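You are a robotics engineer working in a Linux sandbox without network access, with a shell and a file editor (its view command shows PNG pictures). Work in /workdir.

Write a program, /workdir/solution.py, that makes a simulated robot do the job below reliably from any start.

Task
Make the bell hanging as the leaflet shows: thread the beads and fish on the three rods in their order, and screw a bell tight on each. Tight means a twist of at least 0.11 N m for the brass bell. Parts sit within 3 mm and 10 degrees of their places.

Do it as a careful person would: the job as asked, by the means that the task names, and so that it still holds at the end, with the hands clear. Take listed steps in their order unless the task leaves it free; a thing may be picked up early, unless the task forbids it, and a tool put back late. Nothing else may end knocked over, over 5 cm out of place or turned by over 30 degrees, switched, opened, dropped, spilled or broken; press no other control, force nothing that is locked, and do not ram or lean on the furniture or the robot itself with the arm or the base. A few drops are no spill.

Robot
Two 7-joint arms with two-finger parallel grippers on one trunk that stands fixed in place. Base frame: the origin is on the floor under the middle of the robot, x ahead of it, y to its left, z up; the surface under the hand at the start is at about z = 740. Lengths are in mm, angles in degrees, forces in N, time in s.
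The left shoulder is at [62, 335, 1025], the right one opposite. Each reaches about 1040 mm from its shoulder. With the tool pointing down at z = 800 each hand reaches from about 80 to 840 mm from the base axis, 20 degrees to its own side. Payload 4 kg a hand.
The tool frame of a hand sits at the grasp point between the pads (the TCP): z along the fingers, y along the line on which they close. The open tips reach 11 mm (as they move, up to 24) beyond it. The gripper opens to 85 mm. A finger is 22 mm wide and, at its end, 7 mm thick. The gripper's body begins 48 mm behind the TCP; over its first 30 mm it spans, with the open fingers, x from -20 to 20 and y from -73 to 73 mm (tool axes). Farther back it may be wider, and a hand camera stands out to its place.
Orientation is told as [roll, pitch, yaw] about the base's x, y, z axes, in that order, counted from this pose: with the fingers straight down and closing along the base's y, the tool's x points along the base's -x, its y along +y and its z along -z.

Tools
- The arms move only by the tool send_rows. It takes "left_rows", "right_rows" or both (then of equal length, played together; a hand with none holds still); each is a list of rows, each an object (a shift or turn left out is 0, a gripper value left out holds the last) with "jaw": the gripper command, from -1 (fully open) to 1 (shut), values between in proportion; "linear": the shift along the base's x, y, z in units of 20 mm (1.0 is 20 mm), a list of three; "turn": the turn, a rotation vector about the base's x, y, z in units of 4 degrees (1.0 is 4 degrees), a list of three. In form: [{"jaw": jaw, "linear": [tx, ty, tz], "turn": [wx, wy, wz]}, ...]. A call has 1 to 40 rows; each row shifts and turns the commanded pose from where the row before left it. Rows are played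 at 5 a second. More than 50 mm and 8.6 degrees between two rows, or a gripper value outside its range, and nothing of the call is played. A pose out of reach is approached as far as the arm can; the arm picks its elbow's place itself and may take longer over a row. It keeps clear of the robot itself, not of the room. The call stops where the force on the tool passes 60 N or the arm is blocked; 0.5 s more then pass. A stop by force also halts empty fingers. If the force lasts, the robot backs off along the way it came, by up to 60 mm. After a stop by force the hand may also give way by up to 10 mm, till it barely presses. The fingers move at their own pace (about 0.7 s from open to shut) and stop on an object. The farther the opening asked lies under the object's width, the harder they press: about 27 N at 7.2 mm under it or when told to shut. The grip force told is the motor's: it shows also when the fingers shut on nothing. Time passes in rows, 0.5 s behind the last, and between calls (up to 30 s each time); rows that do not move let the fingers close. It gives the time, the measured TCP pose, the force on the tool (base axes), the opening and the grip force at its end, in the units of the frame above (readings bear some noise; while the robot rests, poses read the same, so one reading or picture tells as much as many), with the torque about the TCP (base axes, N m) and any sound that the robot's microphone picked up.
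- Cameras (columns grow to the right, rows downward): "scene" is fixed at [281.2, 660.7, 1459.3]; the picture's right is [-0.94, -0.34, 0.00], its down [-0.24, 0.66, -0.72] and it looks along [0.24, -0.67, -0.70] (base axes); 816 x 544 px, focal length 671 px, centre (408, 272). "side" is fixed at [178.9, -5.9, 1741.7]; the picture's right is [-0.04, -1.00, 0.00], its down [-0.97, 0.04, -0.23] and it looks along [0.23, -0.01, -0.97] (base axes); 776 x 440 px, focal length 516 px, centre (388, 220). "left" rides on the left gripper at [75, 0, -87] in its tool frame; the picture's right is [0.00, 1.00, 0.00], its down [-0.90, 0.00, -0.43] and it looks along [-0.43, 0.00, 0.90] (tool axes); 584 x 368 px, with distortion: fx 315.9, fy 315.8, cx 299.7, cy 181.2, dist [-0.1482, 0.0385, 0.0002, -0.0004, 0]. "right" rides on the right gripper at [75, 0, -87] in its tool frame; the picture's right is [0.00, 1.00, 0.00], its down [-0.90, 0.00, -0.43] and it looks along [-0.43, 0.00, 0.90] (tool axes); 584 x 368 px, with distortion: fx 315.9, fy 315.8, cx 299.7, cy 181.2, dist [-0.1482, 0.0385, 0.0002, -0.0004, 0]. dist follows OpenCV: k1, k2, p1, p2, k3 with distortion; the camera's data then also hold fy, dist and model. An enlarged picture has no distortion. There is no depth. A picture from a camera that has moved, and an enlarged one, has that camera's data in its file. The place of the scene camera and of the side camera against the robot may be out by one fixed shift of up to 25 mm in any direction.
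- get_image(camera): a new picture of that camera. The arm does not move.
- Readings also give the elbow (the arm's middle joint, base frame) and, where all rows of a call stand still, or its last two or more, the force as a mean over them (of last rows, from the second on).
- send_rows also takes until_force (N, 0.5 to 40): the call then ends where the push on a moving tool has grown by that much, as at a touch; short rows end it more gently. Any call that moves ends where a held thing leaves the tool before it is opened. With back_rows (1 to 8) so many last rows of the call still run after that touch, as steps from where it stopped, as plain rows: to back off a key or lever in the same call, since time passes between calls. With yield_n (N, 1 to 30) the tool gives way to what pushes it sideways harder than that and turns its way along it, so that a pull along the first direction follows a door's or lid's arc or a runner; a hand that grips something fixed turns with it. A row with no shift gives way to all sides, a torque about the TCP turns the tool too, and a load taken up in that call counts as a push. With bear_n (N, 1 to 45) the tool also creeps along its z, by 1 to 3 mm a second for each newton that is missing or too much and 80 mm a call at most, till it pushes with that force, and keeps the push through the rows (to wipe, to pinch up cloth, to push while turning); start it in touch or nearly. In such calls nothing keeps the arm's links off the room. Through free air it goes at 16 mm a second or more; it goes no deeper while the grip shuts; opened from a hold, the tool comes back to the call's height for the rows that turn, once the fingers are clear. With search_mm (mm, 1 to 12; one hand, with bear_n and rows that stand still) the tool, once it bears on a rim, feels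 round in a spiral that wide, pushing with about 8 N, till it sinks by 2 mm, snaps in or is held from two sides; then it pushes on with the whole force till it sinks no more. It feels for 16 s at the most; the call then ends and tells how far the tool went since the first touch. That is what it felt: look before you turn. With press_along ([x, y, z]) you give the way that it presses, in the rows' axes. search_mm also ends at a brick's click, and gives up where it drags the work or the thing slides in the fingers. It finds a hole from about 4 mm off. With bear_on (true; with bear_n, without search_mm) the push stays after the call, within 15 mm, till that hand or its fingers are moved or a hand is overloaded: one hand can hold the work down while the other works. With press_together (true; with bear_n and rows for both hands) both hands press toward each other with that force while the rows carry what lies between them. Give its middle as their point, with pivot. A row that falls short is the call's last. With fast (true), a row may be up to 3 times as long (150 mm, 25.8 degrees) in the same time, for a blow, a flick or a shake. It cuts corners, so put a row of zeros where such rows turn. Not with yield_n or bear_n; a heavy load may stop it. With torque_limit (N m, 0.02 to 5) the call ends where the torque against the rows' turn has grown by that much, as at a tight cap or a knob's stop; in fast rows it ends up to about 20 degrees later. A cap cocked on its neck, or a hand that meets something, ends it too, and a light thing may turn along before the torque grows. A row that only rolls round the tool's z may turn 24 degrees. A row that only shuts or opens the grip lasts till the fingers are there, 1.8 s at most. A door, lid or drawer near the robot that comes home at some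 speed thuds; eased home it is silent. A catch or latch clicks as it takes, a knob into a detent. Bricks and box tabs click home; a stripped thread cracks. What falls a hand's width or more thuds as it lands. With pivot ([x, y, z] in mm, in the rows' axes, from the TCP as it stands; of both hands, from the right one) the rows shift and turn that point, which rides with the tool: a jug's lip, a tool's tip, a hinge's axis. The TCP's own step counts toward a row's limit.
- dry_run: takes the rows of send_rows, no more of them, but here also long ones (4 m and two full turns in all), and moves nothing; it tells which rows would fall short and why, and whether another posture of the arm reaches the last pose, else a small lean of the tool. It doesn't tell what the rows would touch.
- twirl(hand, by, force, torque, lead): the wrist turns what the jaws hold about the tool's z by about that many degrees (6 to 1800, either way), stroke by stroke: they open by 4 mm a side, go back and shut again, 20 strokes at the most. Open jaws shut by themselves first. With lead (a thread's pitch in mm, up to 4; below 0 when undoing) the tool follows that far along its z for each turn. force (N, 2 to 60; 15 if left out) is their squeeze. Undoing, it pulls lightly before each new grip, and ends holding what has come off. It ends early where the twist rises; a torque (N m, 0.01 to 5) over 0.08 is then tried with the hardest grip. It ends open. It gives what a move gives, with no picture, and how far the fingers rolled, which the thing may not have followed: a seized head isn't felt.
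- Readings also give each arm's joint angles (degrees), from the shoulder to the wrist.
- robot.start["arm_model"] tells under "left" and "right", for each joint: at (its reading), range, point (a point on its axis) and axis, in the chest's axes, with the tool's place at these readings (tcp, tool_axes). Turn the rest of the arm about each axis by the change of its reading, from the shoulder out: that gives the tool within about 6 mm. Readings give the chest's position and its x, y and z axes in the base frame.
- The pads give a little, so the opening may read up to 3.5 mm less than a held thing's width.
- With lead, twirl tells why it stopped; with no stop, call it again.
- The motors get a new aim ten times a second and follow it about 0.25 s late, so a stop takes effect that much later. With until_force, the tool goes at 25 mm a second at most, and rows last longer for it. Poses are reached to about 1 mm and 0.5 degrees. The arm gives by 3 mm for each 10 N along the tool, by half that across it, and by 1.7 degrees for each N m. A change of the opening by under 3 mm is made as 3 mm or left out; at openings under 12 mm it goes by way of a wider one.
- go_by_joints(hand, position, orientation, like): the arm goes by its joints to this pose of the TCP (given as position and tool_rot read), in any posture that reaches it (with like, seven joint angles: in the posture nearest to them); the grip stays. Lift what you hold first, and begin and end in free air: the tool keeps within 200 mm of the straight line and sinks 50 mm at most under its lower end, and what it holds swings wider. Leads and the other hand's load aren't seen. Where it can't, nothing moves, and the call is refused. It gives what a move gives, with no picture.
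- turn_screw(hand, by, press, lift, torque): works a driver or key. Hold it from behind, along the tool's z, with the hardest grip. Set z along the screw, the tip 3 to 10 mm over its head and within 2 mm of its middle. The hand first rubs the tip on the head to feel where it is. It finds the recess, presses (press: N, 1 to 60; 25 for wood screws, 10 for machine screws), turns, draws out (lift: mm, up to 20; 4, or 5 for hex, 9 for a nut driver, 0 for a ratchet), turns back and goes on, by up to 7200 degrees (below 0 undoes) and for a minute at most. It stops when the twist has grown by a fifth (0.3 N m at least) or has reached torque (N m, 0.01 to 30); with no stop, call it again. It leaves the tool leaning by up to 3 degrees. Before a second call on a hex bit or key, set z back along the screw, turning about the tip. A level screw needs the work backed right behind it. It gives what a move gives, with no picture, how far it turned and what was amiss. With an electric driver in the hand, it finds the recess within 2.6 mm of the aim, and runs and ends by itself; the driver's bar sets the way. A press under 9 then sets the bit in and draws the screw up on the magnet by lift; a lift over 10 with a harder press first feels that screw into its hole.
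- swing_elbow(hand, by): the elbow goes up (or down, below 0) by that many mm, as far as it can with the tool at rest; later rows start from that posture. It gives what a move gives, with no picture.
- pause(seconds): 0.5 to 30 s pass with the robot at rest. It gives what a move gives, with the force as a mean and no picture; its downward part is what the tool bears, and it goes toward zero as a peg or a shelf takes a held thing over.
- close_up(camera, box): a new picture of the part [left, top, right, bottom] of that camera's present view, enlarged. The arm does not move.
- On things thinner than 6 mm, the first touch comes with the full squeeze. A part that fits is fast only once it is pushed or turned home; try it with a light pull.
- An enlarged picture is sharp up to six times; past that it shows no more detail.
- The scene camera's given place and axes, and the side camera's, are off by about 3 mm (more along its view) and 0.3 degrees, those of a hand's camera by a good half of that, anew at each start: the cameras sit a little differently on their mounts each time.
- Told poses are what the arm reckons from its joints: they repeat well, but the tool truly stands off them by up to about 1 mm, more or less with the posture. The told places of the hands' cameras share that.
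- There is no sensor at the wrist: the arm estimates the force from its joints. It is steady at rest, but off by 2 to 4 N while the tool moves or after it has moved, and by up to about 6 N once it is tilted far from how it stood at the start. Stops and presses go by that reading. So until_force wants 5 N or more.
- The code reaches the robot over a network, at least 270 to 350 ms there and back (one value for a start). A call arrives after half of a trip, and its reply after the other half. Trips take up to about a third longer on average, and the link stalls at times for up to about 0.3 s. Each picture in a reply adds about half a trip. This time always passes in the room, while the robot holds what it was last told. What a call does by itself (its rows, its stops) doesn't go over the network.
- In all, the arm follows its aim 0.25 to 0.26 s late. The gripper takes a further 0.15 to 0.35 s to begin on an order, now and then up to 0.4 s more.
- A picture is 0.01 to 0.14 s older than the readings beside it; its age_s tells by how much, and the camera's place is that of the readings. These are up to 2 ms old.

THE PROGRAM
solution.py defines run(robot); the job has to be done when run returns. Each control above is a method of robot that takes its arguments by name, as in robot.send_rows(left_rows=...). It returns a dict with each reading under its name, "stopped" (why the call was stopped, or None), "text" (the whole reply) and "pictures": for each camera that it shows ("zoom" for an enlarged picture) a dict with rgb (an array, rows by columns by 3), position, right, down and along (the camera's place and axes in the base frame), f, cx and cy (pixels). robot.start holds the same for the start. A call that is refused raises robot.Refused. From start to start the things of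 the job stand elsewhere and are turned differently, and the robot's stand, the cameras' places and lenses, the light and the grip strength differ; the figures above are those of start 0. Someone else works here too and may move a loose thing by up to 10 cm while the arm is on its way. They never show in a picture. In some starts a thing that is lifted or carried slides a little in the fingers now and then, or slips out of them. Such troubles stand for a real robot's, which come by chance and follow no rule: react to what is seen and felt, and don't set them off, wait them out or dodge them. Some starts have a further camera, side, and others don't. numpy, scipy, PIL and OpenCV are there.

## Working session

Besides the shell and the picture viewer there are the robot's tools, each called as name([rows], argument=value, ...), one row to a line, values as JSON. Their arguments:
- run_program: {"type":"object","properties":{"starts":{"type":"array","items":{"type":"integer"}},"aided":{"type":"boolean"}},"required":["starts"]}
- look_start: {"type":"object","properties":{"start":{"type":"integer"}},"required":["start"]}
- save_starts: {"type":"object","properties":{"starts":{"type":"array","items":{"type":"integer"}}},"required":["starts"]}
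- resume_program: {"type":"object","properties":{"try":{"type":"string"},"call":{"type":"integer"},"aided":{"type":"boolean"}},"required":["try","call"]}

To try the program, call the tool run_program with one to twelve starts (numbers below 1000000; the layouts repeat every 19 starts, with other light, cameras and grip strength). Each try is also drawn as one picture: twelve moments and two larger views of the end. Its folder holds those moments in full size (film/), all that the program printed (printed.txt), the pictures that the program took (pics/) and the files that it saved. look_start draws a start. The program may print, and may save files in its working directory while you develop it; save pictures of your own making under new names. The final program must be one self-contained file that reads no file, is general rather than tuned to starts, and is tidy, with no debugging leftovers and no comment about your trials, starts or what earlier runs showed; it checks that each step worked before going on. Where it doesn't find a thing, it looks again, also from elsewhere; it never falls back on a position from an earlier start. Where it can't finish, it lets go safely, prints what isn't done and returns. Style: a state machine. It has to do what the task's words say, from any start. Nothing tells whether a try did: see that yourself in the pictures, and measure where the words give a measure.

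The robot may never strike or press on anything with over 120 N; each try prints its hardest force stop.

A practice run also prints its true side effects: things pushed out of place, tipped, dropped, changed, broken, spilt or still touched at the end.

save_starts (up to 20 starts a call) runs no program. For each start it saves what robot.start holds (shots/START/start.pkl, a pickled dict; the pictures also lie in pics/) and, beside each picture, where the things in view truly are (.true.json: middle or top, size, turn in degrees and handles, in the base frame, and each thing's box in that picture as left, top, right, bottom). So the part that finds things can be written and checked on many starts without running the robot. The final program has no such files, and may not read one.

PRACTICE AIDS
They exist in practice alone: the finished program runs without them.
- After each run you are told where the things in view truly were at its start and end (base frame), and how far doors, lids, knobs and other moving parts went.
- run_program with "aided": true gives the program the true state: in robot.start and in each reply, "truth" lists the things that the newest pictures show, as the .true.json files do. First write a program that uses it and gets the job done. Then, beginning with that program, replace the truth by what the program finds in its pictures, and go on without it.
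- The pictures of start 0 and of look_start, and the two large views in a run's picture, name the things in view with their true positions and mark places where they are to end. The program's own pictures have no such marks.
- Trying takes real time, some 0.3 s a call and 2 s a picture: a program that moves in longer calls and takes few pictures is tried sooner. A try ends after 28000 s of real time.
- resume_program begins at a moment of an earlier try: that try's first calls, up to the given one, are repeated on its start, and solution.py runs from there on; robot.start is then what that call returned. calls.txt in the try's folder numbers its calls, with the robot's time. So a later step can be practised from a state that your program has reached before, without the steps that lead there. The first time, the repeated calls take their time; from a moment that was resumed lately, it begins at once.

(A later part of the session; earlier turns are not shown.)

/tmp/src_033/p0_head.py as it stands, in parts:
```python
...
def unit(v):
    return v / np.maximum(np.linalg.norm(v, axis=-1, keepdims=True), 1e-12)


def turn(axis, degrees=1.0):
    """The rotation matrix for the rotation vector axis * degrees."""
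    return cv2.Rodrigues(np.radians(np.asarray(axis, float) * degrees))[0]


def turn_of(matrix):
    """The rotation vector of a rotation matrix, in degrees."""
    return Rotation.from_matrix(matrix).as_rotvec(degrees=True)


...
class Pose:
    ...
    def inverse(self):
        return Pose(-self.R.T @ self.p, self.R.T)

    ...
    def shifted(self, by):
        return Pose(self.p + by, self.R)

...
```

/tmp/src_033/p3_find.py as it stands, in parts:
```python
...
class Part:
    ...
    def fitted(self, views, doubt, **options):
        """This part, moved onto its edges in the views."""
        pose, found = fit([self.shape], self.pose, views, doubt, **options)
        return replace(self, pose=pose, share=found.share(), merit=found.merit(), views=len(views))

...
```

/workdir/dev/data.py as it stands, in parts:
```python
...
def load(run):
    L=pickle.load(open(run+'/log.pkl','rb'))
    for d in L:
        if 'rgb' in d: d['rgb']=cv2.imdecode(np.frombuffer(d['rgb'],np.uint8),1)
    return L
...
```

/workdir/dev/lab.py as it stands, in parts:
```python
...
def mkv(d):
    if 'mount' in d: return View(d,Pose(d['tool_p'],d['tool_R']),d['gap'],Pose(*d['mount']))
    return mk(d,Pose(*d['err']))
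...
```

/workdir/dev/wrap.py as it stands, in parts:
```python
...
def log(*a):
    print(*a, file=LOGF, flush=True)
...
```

View /workdir/view/a.png

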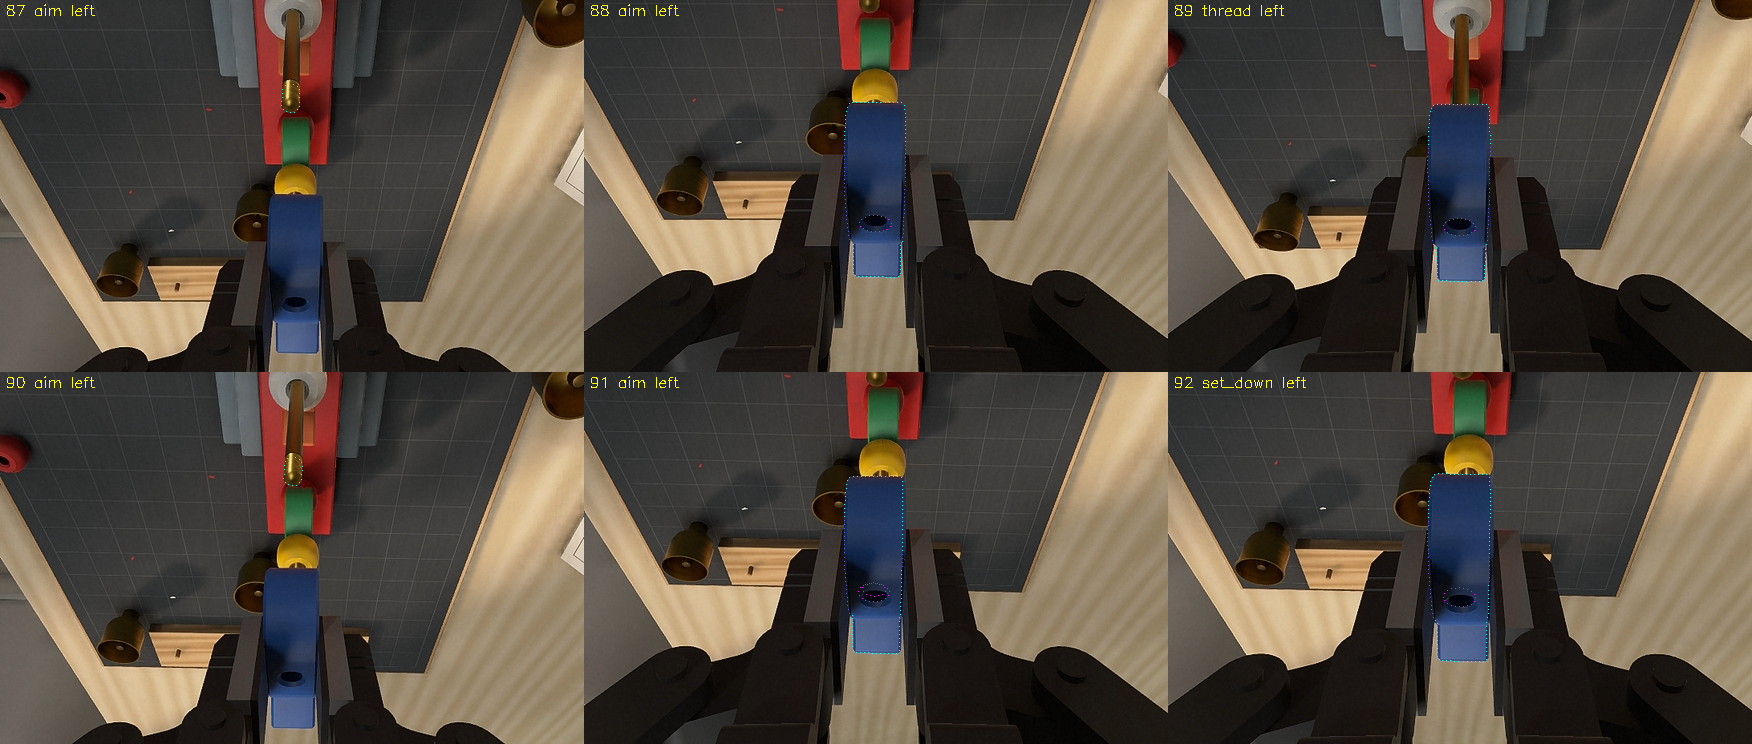

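```bash
cd /workdir; cat dev/lab.py dev/data.py; sed -n 1,239p src/p2_vision.py
```

```text
import sys,glob,time; sys.path.insert(0,'/workdir/dev')
from data import *
for f in sorted(glob.glob('/workdir/src/p*.py')): exec(compile(open(f).read(),f,'exec'))
np.set_printoptions(precision=2,suppress=True,linewidth=200)
RUNS=sorted(glob.glob('/workdir/runs/01[01]_*'))
NOERR=Pose(np.zeros(3))
def mk(d,err=NOERR):
    tool=Pose(d['tool_p'],d['tool_R']); m=tool.inverse()@Pose(np.array(d['position'],float),np.array([d['right'],d['down'],d['along']],float).T)
    return View(d,tool,d['gap'],Pose(m.p+err.p,err.R@m.R))
def bar_of(L):
    T=L[0]['truth']; b=[t for t in T if t['name'] in('hanging bar','bar holder')]
    if b: B=np.array(b[0]['centre'])
    else: B=np.array([t for t in T if t['name']=='bell peg strip'][0]['centre'])+[35,290,0]
    B[2]=777; return B
def draw(view,items,k=1):
    im=cv2.resize((view.rgb*255).astype('u1'),None,fx=k,fy=k,interpolation=cv2.INTER_CUBIC)
    for it in items:
        sh,po=it[:2]
        l=outline(sh,po,view,max(1,4/view.scale(po.p)/k))
        for u,o,s in zip(l.uv,l.outer,view.shows(l.points)):
            if np.abs(u).max()<3000: cv2.circle(im,tuple(np.round((u+.5)*k-.5).astype(int).tolist()),0 if k==1 else 1,((0,255,255) if o else (255,0,255)) if s else (90,90,255),-1)
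        if len(it)>2: cv2.putText(im,it[2],tuple((np.clip(view.project(po.p),-999,1999)*k+[8,-12]).astype(int).tolist()),0,.45,(255,255,255),1)
    return im
def true_pose(t):
    c=np.array(t['centre']); n=t['name'].split()[-1]
    if n=='fish':
        R=turn(Z,t['yaw']); return FISH,Pose(c-5.75*R[:,0],R)
    return {'bead':BEAD,'bell':BELL}[n],Pose(c)
import pickle
CAL=pickle.load(open('/workdir/dev/cal.pkl','rb'))
def mkc(r,d): return mk(d,Pose(*CAL[r,d['side']]))
def pairs(r,L):
    for i,d in enumerate(L):
        if d['tag']=='v1' and i+1<len(L) and L[i+1]['tag']=='v2': yield d['thing'],L[i-1],d,L[i+1]
def kind_of(t):
    n=t['name'].split(); return 'bell' if n[-1]=='bell' else n[0]+' '+n[-1]
def bench_of(r,L):
    b=Bench(Pose(bar_of(L))); ok=b.find_fixtures([mkc(r,d) for d in L if d['tag'] in('survey','leaf')]); assert ok; return b
def centre_of(p): return p.pose.to_base([5.75,0,0]) if p.shape is FISH else p.pose.p
def all_truth(r):
    from truth import layout
    return [t for t in layout(int(r.split('start')[-1])) if t['name'].split()[-1] in('bead','fish','bell')]
def mkv(d):
    if 'mount' in d: return View(d,Pose(d['tool_p'],d['tool_R']),d['gap'],Pose(*d['mount']))
    return mk(d,Pose(*d['err']))
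def restore(S,k):
    def pt(t): return Part(t[0],Pose(*t[1]),t[2],0,t[3],t[4])
    B=S['bench']; b=Bench(Pose(*B['bar']))
    for n in('holder','mat','leaflet'): setattr(b,n,B[n] and Pose(*B[n]))
    b.strips=[Pose(*q) for q in B['strips']]; b.loose=[pt(t) for t in B['loose']]; b.stacks={r:[pt(t) for t in s] for r,s in B['stacks'].items()}
    arms=fake_arms(k)
    for a,(p,m,q,g) in zip(arms,S['arms']): a.pose=a.aim=Pose(*p); a.mount=Pose(*m); a.q=q; a.gap=g
    return b,arms
class FakeRobot:
    def __init__(s,k): s.start=pickle.load(open(f'/workdir/shots/{k%19}/start.pkl','rb'))
def fake_arms(k):
    rb=FakeRobot(k); arms=[Arm(rb,s) for s in('left','right')]
    for a in arms: a.pose=Pose(np.array([360,480.*a.sign,1080]),tool_turn(90*a.sign))
    return arms
import pickle,cv2,numpy as np
def load(run):
    L=pickle.load(open(run+'/log.pkl','rb'))
    for d in L:
        if 'rgb' in d: d['rgb']=cv2.imdecode(np.frombuffer(d['rgb'],np.uint8),1)
    return L
def sheet(ims,out,cols=3,scale=1.0):
    ims=[cv2.resize(np.ascontiguousarray(i),None,fx=scale,fy=scale,interpolation=cv2.INTER_AREA if scale<1 else cv2.INTER_CUBIC) for i in ims]
    h=max(i.shape[0] for i in ims);w=max(i.shape[1] for i in ims)
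    M=np.zeros(((len(ims)+cols-1)//cols*h,cols*w,3),np.uint8)
    for k,i in enumerate(ims): M[k//cols*h:k//cols*h+i.shape[0],k%cols*w:k%cols*w+i.shape[1]]=i
    cv2.imwrite(out,M[...,::-1])
# ---------------------------------------------------------------- pictures

FLAT = (0.1, 0.01, 0.01)     # the doubt in height and tilt of a thing that lies on a known level
STILL = (1, 1, 0.5, 1, 1, 2)  # the doubt in the pose of a part that has been measured and has not moved


def sample(image, uv):
    """The image at the pixel places uv (rows by columns by 2)."""
    uv = uv.astype(np.float32)
    return cv2.remap(image, uv[..., 0], uv[..., 1], cv2.INTER_LINEAR, borderMode=cv2.BORDER_REPLICATE)


class View:
    """An undistorted picture from a hand's camera, and where it was taken from."""

    def __init__(self, picture, tool, gap, mount):
        self.rgb = picture["rgb"].astype(np.float32) / 255
        self.f, self.centre = picture["f"], np.array([picture["cx"], picture["cy"]]) - 0.5
        self.tool, self.camera = tool, tool @ mount
        self.veil = np.full(self.rgb.shape[:2], np.inf)      # the height under which things are hidden
        self.veil[2:-2, 2:-2] = 0
        for low, high in hand_boxes(gap)[:8]:
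            self.hide(tool.to_base(box_corners(low, high)))
        self.maps = {}      # how like each colour the pixels are, once that is worked out
        red, green, blue = cv2.split(cv2.GaussianBlur(self.rgb, (0, 0), 0.7))
        self.tones = cv2.merge([(red + green + blue) / 3, 1.3 * (red - green), (red + green) / 2 - blue])

    def project(self, points):
        seen = self.camera.to_local(points)
        return seen[..., :2] / np.maximum(seen[..., 2:], 1.0) * self.f + self.centre

    def scale(self, point):
        """Pixels per mm at that point."""
        return self.f / max(self.camera.to_local(point)[2], 1.0)

    def on_level(self, uv, z):
        """Where the rays through the pixels meet the level z."""
        x = (np.asarray(uv, float) - self.centre) / self.f
        rays = np.concatenate([x, np.ones_like(x[..., :1])], -1) @ self.camera.R.T
        return self.camera.p + rays * (z - self.camera.p[2]) / np.minimum(rays[..., 2:], -1e-3)

    def mask(self, points, grow=0.0):
        """The picture of a convex thing, cut off 30 mm before the lens, and grow mm round it."""
        mask = np.zeros(self.veil.shape, np.uint8)
        depths = self.camera.to_local(points)[:, 2] - 30
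        cuts = [a + (b - a) * da / (da - db) for b, db in zip(points[depths <= 0], depths[depths <= 0])
                for a, da in zip(points[depths > 0], depths[depths > 0])]
        points = np.vstack([points[depths > 0], *cuts])
        if len(points):
            hull = cv2.convexHull(np.round(self.project(points)).astype(np.int32))
            cv2.fillConvexPoly(mask, hull, 1)
            if grow:
                width = 2 * grow * min(self.scale(points.mean(0)), 10.0)
                cv2.polylines(mask, [hull], True, 1, max(1, int(width)))
        return mask > 0

    def hide(self, points, grow=0.0, under=np.inf):
        """Marks what lies behind this convex thing, and under that height, as not to be seen."""
        np.maximum(self.veil, under, out=self.veil, where=self.mask(points, grow))

    def shows(self, points):
        u, v = np.moveaxis(np.round(self.project(points)).astype(int), -1, 0)
        height, width = self.veil.shape
        return points[..., 2] > self.veil[np.clip(v, 0, height - 1), np.clip(u, 0, width - 1)]


@dataclass
class Outline:
    """Samples of the edges that a shape shows in a view."""
    points: np.ndarray
    uv: np.ndarray
    normals: np.ndarray
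    weights: np.ndarray
    lighter: np.ndarray
    outer: np.ndarray

    def only(self, keep):
        return Outline(*(a[keep] for a in vars(self).values()))


def outline(shape, pose, view, spacing=1.0):
    """The shape's edges, sampled every spacing mm; the normals point outward."""
    gap_px = spacing * view.scale(pose.p)
    hulls, lines = [], []
    for piece in shape.pieces:
        points = pose.to_base(piece)
        uv = view.project(points)
        order = cv2.convexHull(uv.astype(np.float32), returnPoints=False)[:, 0]
        hulls.append(uv[order])
        lines.append((points[order], uv[order], 1.0, 0))
    to_camera = unit(pose.to_local(view.camera.p))
    for crease in shape.creases:
        if to_camera @ crease.facing > np.cos(np.radians(crease.seen_within)):
            points = pose.to_base(crease.line)
            uv = view.project(points)
            way = 1 if cv2.contourArea(uv.astype(np.float32), True) > 0 else -1
            lines.append((points[::way], uv[::way], crease.weight, crease.lighter))
    found = []
    for i, (points, uv, weight, lighter) in enumerate(lines):
        edges = np.roll(uv, -1, 0) - uv
        lengths = np.linalg.norm(edges, axis=1) + 1e-9
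        ends = np.cumsum(lengths)
        count = max(int(ends[-1] / gap_px), 4)
        at = (np.arange(count) + 0.5) * ends[-1] / count
        k = np.searchsorted(ends, at)
        part = (1 - (ends[k] - at) / lengths[k])[:, None]
        places = points[k] + part * (points[(k + 1) % len(points)] - points[k])
        seen = view.project(places)
        keep = np.ones(count, bool)
        for j, hull in enumerate(hulls if i < len(hulls) else []):
            if j != i:
                outward = unit(np.roll(hull, -1, 0) - hull) @ [[0, -1], [1, 0]]
                keep &= (seen @ outward.T - (hull * outward).sum(1)).max(1) > (-0.01 if j > i else 0.2)
        normals = (edges[k] / lengths[k, None]) @ [[0, -1], [1, 0]]
        found.append((places[keep], seen[keep], normals[keep],
                      *(np.full(keep.sum(), a) for a in (weight, lighter, i < len(hulls)))))
    return Outline(*map(np.concatenate, zip(*found)))


def nearest_edges(view, line, reach):
    """How far along its normal (pixels) each sample finds an edge, and how distinct that is (0 to 1)."""
    scale = view.scale(line.points.mean(0))
    stride = max(1.0, reach * scale / 12)
    half = int(max(reach * scale / stride, 2.0)) + 3
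    offsets = np.arange(-half, half + 1) * stride
    across = line.uv[:, None] + offsets[:, None] * line.normals[:, None]
    along = stride * line.normals[:, None] @ [[0, -1], [1, 0]]
    tones = sum(sample(view.tones, across + k * along) for k in (-1, 0, 1)) / 3
    change = (tones[:, 2:] - tones[:, :-2]) / (0.1 + tones[:, :, :1].mean(1, keepdims=True))
    slope = np.where(line.lighter[:, None] == 0, np.linalg.norm(change, axis=2),
                     np.maximum(line.lighter[:, None] * change[..., 0], 0))
    before, middle, after = slope[:, :-2], slope[:, 1:-1], slope[:, 2:]
    offsets = offsets[2:-2]
    merit = np.sqrt(middle) * ((middle >= before) & (middle > after))
    merit *= np.exp(-0.5 * (offsets / max(0.7 * reach * scale, 1.5)) ** 2)
    best = merit.argmax(1)
    a, b, c = (s[np.arange(len(best)), best] for s in (before, middle, after))
    shift = np.clip(0.5 * (a - c) / np.minimum(a - 2 * b + c, -1e-6), -0.5, 0.5)
    distinct = b ** 2 / (b ** 2 + 0.08 ** 2) * (merit.max(1) > 0)
    return offsets[best] + shift * stride, distinct


@dataclass
class Matches:
    """Edge samples, the way each has to move to meet the picture's edge, and by how much."""
    points: np.ndarray
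    ways: np.ndarray
    misses: np.ndarray
    weights: np.ndarray
    hits: np.ndarray
    wanted: np.ndarray

    def rows(self, pivot):
        """How the misses answer to a shift and to a turn about the pivot."""
        return np.c_[self.ways, np.radians(np.cross(self.points - pivot, self.ways))]

    def share(self):
        """The share of the edges that the pictures bear out."""
        return self.hits.sum() / max(self.wanted.sum(), 1e-9)

    def merit(self):
        """The length of edge that is borne out, less what chance would give."""
        return self.hits.sum() - 0.25 * self.wanted.sum()


def match(shapes, pose, views, reach, spacing=1.0):
    found = [(np.zeros((0, 3)),) * 2 + (np.zeros(0),) * 4]
    for view in views:
        for shape in shapes:
            line = outline(shape, pose, view, spacing)
            line = line.only(view.shows(line.points))
            if len(line.uv) < 3:
                continue
            misses, distinct = nearest_edges(view, line, reach)
            depth = view.camera.to_local(line.points)[:, 2]
            misses *= depth / view.f
            x = (line.uv - view.centre) / view.f
            ways = np.c_[line.normals, -(line.normals * x).sum(1)] @ view.camera.R.T
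            close = np.exp(-0.5 * (misses / np.maximum(0.35, 0.7 * depth / view.f)) ** 2)
            weights = line.weights * spacing
            found.append((line.points, ways, misses, weights * distinct, weights * distinct * close, weights))
    return Matches(*map(np.concatenate, zip(*found)))


def robust_step(rows, misses, weights, reach, stiffness, pull):
    """The least-squares step, held by a prior, that heeds only the misses that agree."""
    step = np.zeros(len(pull))
    for _ in range(4):
        w = weights / 0.5 ** 2 / (1 + ((misses - rows @ step) / (0.35 * reach)) ** 2) ** 2
        step = np.linalg.solve(stiffness + rows.T @ (w[:, None] * rows),
                               stiffness @ pull + rows.T @ (w * misses))
    return step


def fit(shapes, pose, views, doubt, axes=np.eye(3), reach=3.0, spacing=1.0):
    """Moves the shapes, as one body, onto the edges in the views.

    doubt tells how far the pose may be out: three shifts and three turns, along axes.
    Returns the pose and how its edges match there.
    """
    frame = np.kron(np.eye(2), axes)
    stiffness = frame @ np.diag(np.asarray(doubt, float) ** -2) @ frame.T
    first = pose
    for span in np.r_[np.geomspace(reach, 0.6, 6), 0.6]:
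        found = match(shapes, pose, views, span, spacing)
        pull = np.r_[first.p - pose.p, turn_of(first.R @ pose.R.T)]
        step = robust_step(found.rows(pose.p), found.misses, found.weights, span, stiffness, pull)
        pose = Pose(pose.p + step[:3], turn(step[3:]) @ pose.R)
    return pose, found


def calibrate(bar, mount, views):
    """Finds how a hand's camera truly sits on it from views of the bare bar, and the bar with it.

    Unknown are the bar's x, y and yaw, the camera's shift and turn in the tool frame, and for
    each view the little by which the tool stood off its told place.
    Returns the bar, the camera in the tool frame, and the share of the edges that bear them out.
    """
    shapes = [BAR, *ROD_SHAPES.values()]
    doubt = np.r_[20, 20, 5, 3, 3, 4, 0.3, 0.3, 0.3, np.full(3 * len(views), 0.3)]
    x = np.zeros(len(doubt))
    for span in np.r_[np.geomspace(6.0, 0.7, 8), 0.7, 0.7]:
        pose = Pose(bar.p + [x[0], x[1], 0], turn(Z, x[2]) @ bar.R)
        true_mount = Pose(mount.p + x[3:6], turn(x[6:9]) @ mount.R)
        blocks, found = [], []
        for i, view in enumerate(views):
            view.camera = view.tool @ true_mount
            seen = match(shapes, pose.shifted(x[9 + 3 * i:12 + 3 * i]), [view], span, 2.0)
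            block = np.zeros((len(seen.misses), len(x)))
            block[:, :3] = seen.rows(pose.p)[:, [0, 1, 5]]
            block[:, 3:9] = -seen.rows(view.camera.p) @ np.kron(np.eye(2), view.tool.R)
            block[:, 9 + 3 * i:12 + 3 * i] = seen.ways
            blocks.append(block)
            found.append(seen)
        x += robust_step(np.vstack(blocks), np.concatenate([f.misses for f in found]),
                         np.concatenate([f.weights for f in found]), span, np.diag(doubt ** -2), -x)
    return pose, true_mount, np.mean([f.share() for f in found])
```

```bash
cd /workdir; sed -n 1,150p src/p1_shapes.py; grep -n "class Part" -A75 src/p3_find.py
```

```text
# ---------------------------------------------------------------- shapes

def ring(radius, z, count=40):
    a = np.linspace(0, 2 * np.pi, count, endpoint=False)
    return np.c_[radius * np.cos(a), radius * np.sin(a), np.full(count, z)]


def lathe(profile, count=40):
    return np.vstack([ring(r, z, count) for r, z in profile])


def box_corners(low, high):
    return np.array([[x, y, z] for x in (low[0], high[0]) for y in (low[1], high[1])
                     for z in (low[2], high[2])], float)


def rectangle(size, grow=0.0):
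    return np.array([[1, 1, 0], [-1, 1, 0], [-1, -1, 0], [1, -1, 0]]) * np.r_[np.array(size) / 2 + grow, 0]


def block(size, depth, grow=0.0):
    """The corners of a box whose top is a rectangle about the origin."""
    return np.vstack([rectangle(size, grow), rectangle(size, grow) - depth * Z])


def fish_slab(outline, bevel=0.7):
    """A convex side outline (x, z) drawn out to the fish's thickness, with its edges broken."""
    outline = np.array(outline, float)
    inner = outline - bevel * unit(outline - outline.mean(0))
    return np.vstack([np.insert(o, 1, y, axis=1)
                      for o, y in ((outline, 7 - bevel), (outline, bevel - 7), (inner, 7), (inner, -7))])


@dataclass
class Crease:
    """A closed sharp edge that shows inside a shape's outline."""
    line: np.ndarray
    facing: np.ndarray
    weight: float
    lighter: int = 0         # 1 where its outside is the lighter side, -1 its inside, 0 either
    seen_within: float = 80.0


@dataclass
class Shape:
    """A rigid thing as convex pieces, with the sharp edges that show inside its outline."""
    name: str
    pieces: list
    creases: list = ()
    half_height: float = 0.0
    width: float = 0.0       # between the pads, when held for threading

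    def __post_init__(self):
        self.points = np.vstack(self.pieces)
        self.radius = np.linalg.norm(self.points, axis=1).max()


def hole_creases(z, mouth):
    """The chamfered ends of a bore along z."""
    return [crease for s in (1, -1) for crease in (Crease(ring(mouth, s * z), s * Z, 0.7),
                                                   Crease(ring(2.9, s * (z - mouth + 2.9)), s * Z, 1.5, 1, 50))]


def bead_shape():
    half = [(10.47, 3.0), (10.0, 5.0), (8.9, 6.9), (7.25, 8.5)]
    creases = hole_creases(8.5, 4.15) + [Crease(ring(7.25, s * 8.5), s * Z, 0.7) for s in (1, -1)]
    return Shape("bead", [lathe(half + [(r, -z) for r, z in half])], creases, 8.5, 21.0)


def fish_shape():
    """The hole runs along z through the origin; the tail points along x."""
    a = np.linspace(0, 2 * np.pi, 48, endpoint=False)
    body = np.c_[np.minimum(23 * np.cos(a), 21.9), np.clip(15.5 * np.sin(a), -14.5, 14.5)]
    fins = [[(20.5, 0), (21.9, s * 4.8), (34.1, s * 12.2), (31.4, 0)] for s in (1, -1)]
    side = np.r_[body[3:46], [(21.9, -4.8), (34.1, -12.2), (31.4, 0), (34.1, 12.2), (21.9, 4.8)]]
    creases = hole_creases(14.5, 3.9)
    for s in (1, -1):
        creases.append(Crease(np.insert(side * 0.985, 1, s * 6.7, axis=1), s * Y, 0.3))
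        for x, z, facing, within in ((21.9, 4.8, 73, 41), (33.8, 12.0, 62, 45)):      # waist and fin tip
            across = np.array([[x, -6.3, s * z], [x, 6.3, s * z]])
            creases.append(Crease(across, turn(Y, -s * facing) @ X, 0.6, 0, within))
    return Shape("fish", [fish_slab(o) for o in [body] + fins], creases, 14.5, 14.0)


def bell_shape():
    """The mouth opens along z."""
    cup = [(7.0, -10.5), (10.6, -8.3), (13.5, -5.2), (15.3, -1.7), (16.1, 2.0), (16.2, 17.0)]
    pieces = [lathe([(7.0, -20.0), (7.0, -9.5)]), lathe(cup), lathe([(16.2, 16.5), (17.3, 19.0), (17.3, 20.0)])]
    creases = [Crease(ring(17.3, 20.0), Z, 0.5), Crease(ring(16.1, 20.0), Z, 1.5, 1),
               Crease(ring(3.0, 15.5), Z, 2.0, -1, 45)]
    return Shape("bell", pieces, creases, 20.0, 33.2)


def rod_shape(y, length, start=0.0):
    """A rod, from the middle of the bar's top; the bar runs along y."""
    return Shape("rod", [lathe([(ROD_RADIUS, start), (ROD_RADIUS, length - 1.2), (1.4, length)], 24) + y * Y])


def plate(size):
    return Shape("plate", [rectangle(size)])


BEAD, FISH, BELL, BAR = bead_shape(), fish_shape(), bell_shape(), plate(BAR_SIZE)
FISH_LENGTH, FISH_MIDDLE = 56.5, 5.5 * X
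LEAFLET = Shape("leaflet", [rectangle(LEAFLET_SIZE) + LEAFLET_SIZE[0] / 2 * X])   # from its lower edge
ROD_SHAPES = {name: rod_shape(*rod) for name, rod in RODS.items()}


def tip_reach(gap):
    """How far the finger tips stand out beyond the TCP at this opening."""
    return np.sqrt(57.15 ** 2 - (gap / 2 - 5) ** 2) - 32.3


def hand_boxes(gap, shut_to=None):
    """The hand as boxes (low and high corner) in its tool frame, pads first.

    With shut_to, the fingers take up all the room that they sweep in closing to that opening.
    """
    shut_to = gap if shut_to is None else shut_to
    inner, outer, tip, root = shut_to / 2, gap / 2, tip_reach(shut_to), tip_reach(gap)
    finger = [((-11, inner, root - 38), (11, outer + 7, tip)),
              ((-10, inner + 7, root - 42), (10, outer + 14, tip - 6)),
              ((-14, inner, root - 64), (14, outer + 33, tip - 41))]
    boxes = [box for low, high in finger
             for box in ((low, high), ((low[0], -high[1], low[2]), (high[0], -low[1], high[2])))]
    boxes += [((-18, -outer - 42, -50), (18, -min(inner, 9), tip - 60)),
              ((-18, min(inner, 9), -50), (18, outer + 42, tip - 60)),
              ((-20, -73, -100), (20, 73, -48)),        # body
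              ((-57, -17, -126), (-30, 17, -82)),       # box opposite the camera
              ((62, -15, -122), (99, 15, -83)),         # camera
              ((30, -8, -135), (70, 8, -100)),          # its stalk
              ((30, -49, -182), (76, 49, -143)),        # module on the wrist
              ((-40, -40, -200), (40, 40, -98)),
              ((-48, -48, -360), (48, 48, -200))]
    return np.array(boxes, float)


@lru_cache(maxsize=None)
def hand_points(opening, width):
    """Points on the skin of the fingers, and of the rest of the hand, as it shuts from opening to width."""
    skins = []
    for i, (low, high) in enumerate(hand_boxes(opening, width)):
        if high[2] < -60:
            low, high = low - 3, high + 3
        counts = np.ceil((high - low) / (3 if i < 4 else 5 if high[2] > -135 else 15)).astype(int) + 1
        grid = np.stack(np.meshgrid(*map(np.linspace, low, high, counts)), -1).reshape(-1, 3)
        skins.append(grid[np.any((grid == low) | (grid == high), axis=1)])
    return np.vstack(skins[:4]), np.vstack(skins[4:])


91:class Part:
92-    kind: str
93-    pose: Pose
94-    share: float = 0.0
95-    merit: float = 0.0
96-    views: int = 0
97-    failures: int = 0
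98-
99-    @property
100-    def shape(self):
101-        return KINDS[self.kind][0]
102-
103-    @property
104-    def paint(self):
105-        return KINDS[self.kind][1]
106-
107-    def points(self):
108-        return self.pose.to_base(self.shape.points)
109-
110-    def tilt(self):
111-        return angle(self.pose.R[:, 2], Z)
112-
113-    def fitted(self, views, doubt, **options):
114-        """This part, moved onto its edges in the views."""
115-        pose, found = fit([self.shape], self.pose, views, doubt, **options)
116-        return replace(self, pose=pose, share=found.share(), merit=found.merit(), views=len(views))
117-
118-    def overlaps(self, other):
119-        """Whether the two are sightings of the same thing."""
120-        apart = np.linalg.norm((self.pose.p - other.pose.p)[:2])
121-        return self.paint == other.paint and apart < (17 if self.shape is other.shape is BEAD else 24)
122-
123-    def silhouette(self, view, grow=0.0):
124-        """Its picture and grow mm round it, as far as that is not hidden."""
125-        masks = [view.mask(self.pose.to_base(piece), grow) for piece in self.shape.pieces]
126-        return np.any(masks, axis=0) & (view.veil < self.pose.p[2])
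127-
128-    def seen(self, view):
129-        """The share of it that lies in the open in this view."""
130-        return view.shows(self.points()[::7]).mean()
131-
132-    def cover(self, view):
133-        """The share of what shows of it that has its colour."""
134-        shown = self.silhouette(view)
135-        return (view.maps[self.paint][shown] > 0).sum() / max(shown.sum(), 1)
136-
137-    def spill(self, view):
138-        """The share of its near surroundings that has its colour too."""
139-        around = self.silhouette(view, 6.0) & ~self.silhouette(view, 2.0)
140-        return (view.maps["paper" if self.paint == "white" else self.paint][around] > 0).sum() / max(around.sum(), 1)
141-
142-
143-def attitudes(shape):
144-    """The ways in which a part can lie, each with the pieces of it that show its colour then."""
145-    yaws = [turn(Z, yaw) for yaw in range(0, 360, 15)]
146-    if shape is FISH:
147-        turns = yaws + [R @ turn(X, 90) for R in yaws]
148-    elif shape is BELL:
149-        turns = [np.eye(3), turn(X, 180)] + [R @ turn(X, tilt) for R in yaws for tilt in (68, 88)]
150-    else:
151-        turns = [np.eye(3)] + [R @ turn(X, 90) for R in yaws[:12:2]]
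152-    mouth_only = [(np.eye(3), shape.pieces[-1:])] if shape is BELL else []    # its wall mirrors the mat
153-    return [(R, shape.pieces) for R in turns] + mouth_only
154-
155-
156-def rest_height(shape, R):
157-    return -(shape.points @ R[2]).min()
158-
159-
160-def guesses(view, likeness, seed, kind, levels):
161-    """The part in each attitude, laid over the colour near the pixel seed, with the area (mm2) it gains."""
162-    shape, half, shift = KINDS[kind][0], 40, 22
163-    scale = view.scale(view.on_level(seed, levels[0] + 12))
164-    steps = np.arange(-half - shift, half + shift + 1) * scale
165-    patch = sample(likeness, seed + np.dstack(np.meshgrid(steps, steps)))
166-    found = []
```

```bash
cd /workdir; cat > /tmp/t60.py <<'P'
exec(open('/workdir/dev/lab.py').read())
def cands(d):
    view=mkv(d); held=Pose(*d['held'][:2]); kind=d['kind']; mount=Pose(*d['mount'])
    f=lambda pose,doubt: Part(kind,view.tool@pose).fitted([view],doubt,axes=view.tool.R)
    ray=unit(held.p-mount.p)
    A=[f(held.shifted(k*ray),(1.5,.8,1.5,1,8,1)) for k in (0,2,4)]
    B=[f(Pose(held.p+[x,0,z],turn(Y,t)@held.R),(3,.8,3,2,12,2)) for x,z,t in product((-4,0,4),(0,4,8),(-24,-10,0,10,24))]
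    return view,held,A,B
for run,i in (('033_start324',91),('033_start324',88),('033_start312',66),('033_start312',63)):
    L=load('/workdir/runs/'+run); view,held,A,B=cands(L[i]); print(run,i,held.p)
    for tag,C in (('A',A),('B',sorted(B,key=lambda p:-p.merit)[:8])):
        for p in C:
            h=view.tool.inverse()@p.pose; print('  ',tag,h.p,turn_of(h.R@held.R.T),f'{p.share:.2f} {p.merit:.1f}')
P
python /tmp/t60.py
```

```text
033_start324 91 [ 1.67  0.1  23.96]
   A [ 1.68  0.07 23.97] [-0.06 -0.03 -0.05] 0.94 56.2
   A [ 1.36  0.05 24.46] [-0.03 -0.28 -0.06] 0.93 56.0
   A [ 0.15 -0.05 26.71] [-0.09 -1.88 -0.13] 0.81 49.0
   B [-1.53 -0.25 29.71] [-0.57 -3.92 -0.01] 0.83 63.2
   B [-1.55 -0.25 29.76] [-0.56 -3.95 -0.02] 0.83 63.0
   B [-0.56 -0.14 28.  ] [-1.12 -2.78  0.  ] 0.81 57.2
   B [ 1.4   0.06 24.4 ] [-0.07 -0.24 -0.05] 0.93 56.3
   B [ 1.68  0.07 23.98] [-0.1  -0.03 -0.04] 0.94 56.2
   B [ 1.67  0.07 23.99] [-0.1  -0.05 -0.04] 0.94 56.2
   B [ 1.38  0.06 24.42] [-0.07 -0.26 -0.05] 0.93 56.2
   B [ 1.7   0.08 23.94] [-0.1  -0.01 -0.04] 0.93 55.6
033_start324 88 [ 1.88  0.   22.13]
   A [ 1.95  0.04 23.6 ] [-0.2   1.    0.21] 0.92 53.4
   A [ 1.58  0.02 24.14] [-0.24  0.76  0.21] 0.91 52.9
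   A [ 1.2  -0.   24.71] [-0.21  0.48  0.17] 0.89 51.8
   B [ 1.71  0.05 23.94] [-0.59  0.87  0.28] 0.93 55.5
   B [ 1.71  0.05 23.95] [-0.58  0.85  0.28] 0.93 55.4
   B [ 1.7   0.05 23.97] [-0.58  0.83  0.28] 0.93 55.4
   B [ 1.85  0.06 23.76] [-0.54  0.93  0.28] 0.92 55.3
   B [ 1.52  0.05 24.23] [-0.61  0.72  0.28] 0.91 53.9
   B [ 1.51  0.04 24.25] [-0.6   0.7   0.28] 0.91 53.8
   B [ 1.4   0.04 24.4 ] [-0.61  0.65  0.28] 0.91 53.6
   B [ 1.38  0.04 24.42] [-0.61  0.63  0.28] 0.91 53.6
033_start312 66 [ 0.35 -0.16 22.36]
   A [ 0.4  -0.23 23.67] [-0.   -2.7   0.03] 0.69 57.0
   A [ 0.12 -0.19 25.54] [-0.07  2.65 -0.08] 0.87 78.1
   A [-0.13 -0.19 25.88] [-0.08  2.44 -0.08] 0.87 78.0
   B [ 0.02 -0.18 25.69] [-0.14  2.57 -0.09] 0.87 78.1
   B [ 0.14 -0.18 25.52] [-0.13  2.68 -0.09] 0.87 78.1
   B [-0.1  -0.19 25.85] [-0.15  2.47 -0.09] 0.87 78.1
   B [ 0.01 -0.18 25.7 ] [-0.14  2.55 -0.09] 0.87 78.1
   B [-0.   -0.18 25.72] [-0.14  2.53 -0.09] 0.87 78.1
   B [ 0.22 -0.18 25.42] [-0.14  2.73 -0.09] 0.87 77.8
   B [-0.19 -0.18 25.98] [-0.18  2.39 -0.09] 0.87 77.8
   B [ 0.23 -0.18 25.4 ] [-0.14  2.75 -0.09] 0.87 77.8
033_start312 63 [ 0.35 -0.16 22.4 ]
   A [-0.09 -0.16 22.9 ] [-0.04  0.2  -0.14] 0.84 76.0
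   A [-0.79 -0.17 23.68] [-0.06 -0.19 -0.16] 0.85 77.1
   A [-1.05 -0.18 24.02] [-0.07 -0.41 -0.18] 0.84 75.9
   B [-0.79 -0.17 23.69] [-0.13 -0.18 -0.17] 0.85 77.2
   B [-0.81 -0.16 23.7 ] [-0.14 -0.2  -0.17] 0.85 77.2
   B [-0.89 -0.17 23.81] [-0.14 -0.26 -0.18] 0.85 77.0
   B [-0.91 -0.17 23.83] [-0.15 -0.28 -0.18] 0.85 76.9
   B [-1.01 -0.17 23.97] [-0.14 -0.37 -0.19] 0.85 76.5
   B [-0.67 -0.16 23.53] [-0.13 -0.09 -0.16] 0.85 76.5
   B [-0.65 -0.16 23.51] [-0.12 -0.06 -0.16] 0.85 76.4
   B [-0.06 -0.16 22.86] [-0.07  0.24 -0.15] 0.85 76.3
```

```bash
cd /workdir; cat > /tmp/t61.py <<'P'
exec(open('/tmp/t60.py').read().split("for run,i")[0])
import os
out=[]
runs=sorted(r for r in glob.glob('/workdir/runs/0[23]*') if os.path.exists(r+'/log.pkl'))[int(sys.argv[1])::2]
for r in runs:
    L=load(r)
    for i,d in enumerate(L):
        if d.get('held') and d['tag'] in('aim','thread','set_down') and d['fits'] and 'mount' in d and d['kind'].endswith('fish'):
            view,held,A,B=cands(d)
            out.append((r.split('/')[-1],i,d['tag'],d['held'][2],[((view.tool.inverse()@p.pose).p-held.p,turn_of((view.tool.inverse()@p.pose).R@held.R.T),p.share,p.merit) for p in A+B]))
    pickle.dump(out,open(f'/tmp/holds{sys.argv[1]}.pkl','wb'))
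P
(timeout 560 python /tmp/t61.py 0 & timeout 560 python /tmp/t61.py 1; wait); cat > /tmp/t62.py <<'P'
import pickle,numpy as np
np.set_printoptions(precision=1,suppress=True,linewidth=200)
D=pickle.load(open('/tmp/holds0.pkl','rb'))+pickle.load(open('/tmp/holds1.pkl','rb')); print(len(D))
for r,i,tag,w,C in sorted(D,key=lambda d:d[:2]):
    a=max(C[:3],key=lambda c:c[2]*c[3]); b=max([a]+C[3:],key=lambda c:c[3]); c=max(C,key=lambda c:c[3]*c[2]**2)
    if np.linalg.norm(a[0]-b[0])>1.5 or np.linalg.norm(c[0]-b[0])>1.5:
        print(r,i,tag,int(w),*[f'| {x[0][[0,2]]} {x[1][1]:.0f} {x[2]:.2f} {x[3]:.0f}' for x in (a,b,c)])
P
python /tmp/t62.py
```

```text
280
020_start85 95 aim 14 | [ 0.1 -0.3] -0 0.62 59 | [0.4 1.6] 2 0.81 89 | [0.4 1.6] 2 0.81 89
020_start93 53 aim 14 | [-0.6 -0.3] -1 0.45 35 | [-1.4  4.2] -27 0.51 49 | [-1.4  4.2] -27 0.51 49
020_start93 54 thread 14 | [0.3 0.3] 2 0.44 37 | [-0.2 -2.1] 29 0.73 88 | [-0.2 -2.1] 29 0.73 88
020_start93 56 aim 14 | [ 0.3 -0.4] 0 0.71 84 | [ 1.1 -1.9] -2 0.73 88 | [ 1.1 -1.9] -2 0.73 88
020_start94 56 aim 14 | [ 0.6 -0.8] -0 0.58 53 | [1. 1.] -0 0.72 76 | [1. 1.] -0 0.72 76
024_start100 62 aim 14 | [-0.2 -1.3] -2 0.74 77 | [-0.8  0.4] 2 0.78 84 | [-0.8  0.4] 2 0.78 84
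024_start100 124 set_down 29 | [0.8 0.2] 0 0.29 7 | [-2.1 -2.8] 19 0.62 54 | [-2.1 -2.8] 19 0.62 54
024_start97 264 aim 14 | [ 0.4 -0.5] -0 0.62 60 | [0.6 1.4] 0 0.82 92 | [0.6 1.4] 0 0.82 92
025_start103 74 aim 14 | [0.8 0.6] -4 0.69 58 | [0.2 3.7] 3 0.86 78 | [0.2 3.7] 3 0.86 78
025_start103 83 set_down 56 | [-2.7  2.1] 5 0.57 74 | [-1.1 -2. ] -0 0.81 124 | [-1.1 -2. ] -0 0.81 124
025_start107 66 set_down 56 | [0.7 1.2] 7 0.26 2 | [-0.4  7.6] -3 0.46 45 | [-0.4  7.6] -3 0.46 45
025_start108 105 set_down 29 | [-3.   2.9] -1 0.40 20 | [-6.4  1.7] -2 0.84 80 | [-6.4  1.7] -2 0.84 80
025_start108 303 aim 14 | [ 0.9 -0.1] 2 0.78 86 | [ 1.7 -2.7] -3 0.80 87 | [ 1.7 -2.7] -3 0.80 87
026_start302 53 aim 14 | [ 0.5 -1. ] 1 0.65 63 | [-0.6  2.3] 2 0.74 77 | [-0.6  2.3] 2 0.74 77
026_start305 75 aim 14 | [0.7 1. ] -5 0.59 46 | [0.3 6.5] 6 0.84 76 | [0.5 6.2] 6 0.85 76
026_start307 103 aim 14 | [-1.2  1.7] 1 0.32 8 | [ 0.5 11.1] 1 0.89 87 | [ 0.5 11.1] 1 0.89 87
033_start324 91 aim 14 | [0. 0.] -0 0.94 56 | [-3.2  5.8] -4 0.83 63 | [0. 0.] -0 0.94 56
033_start324 92 set_down 14 | [ 0.1 -0.2] 0 0.78 55 | [ 2.9 -5.3] 4 0.92 56 | [ 2.9 -5.3] 4 0.92 56
```

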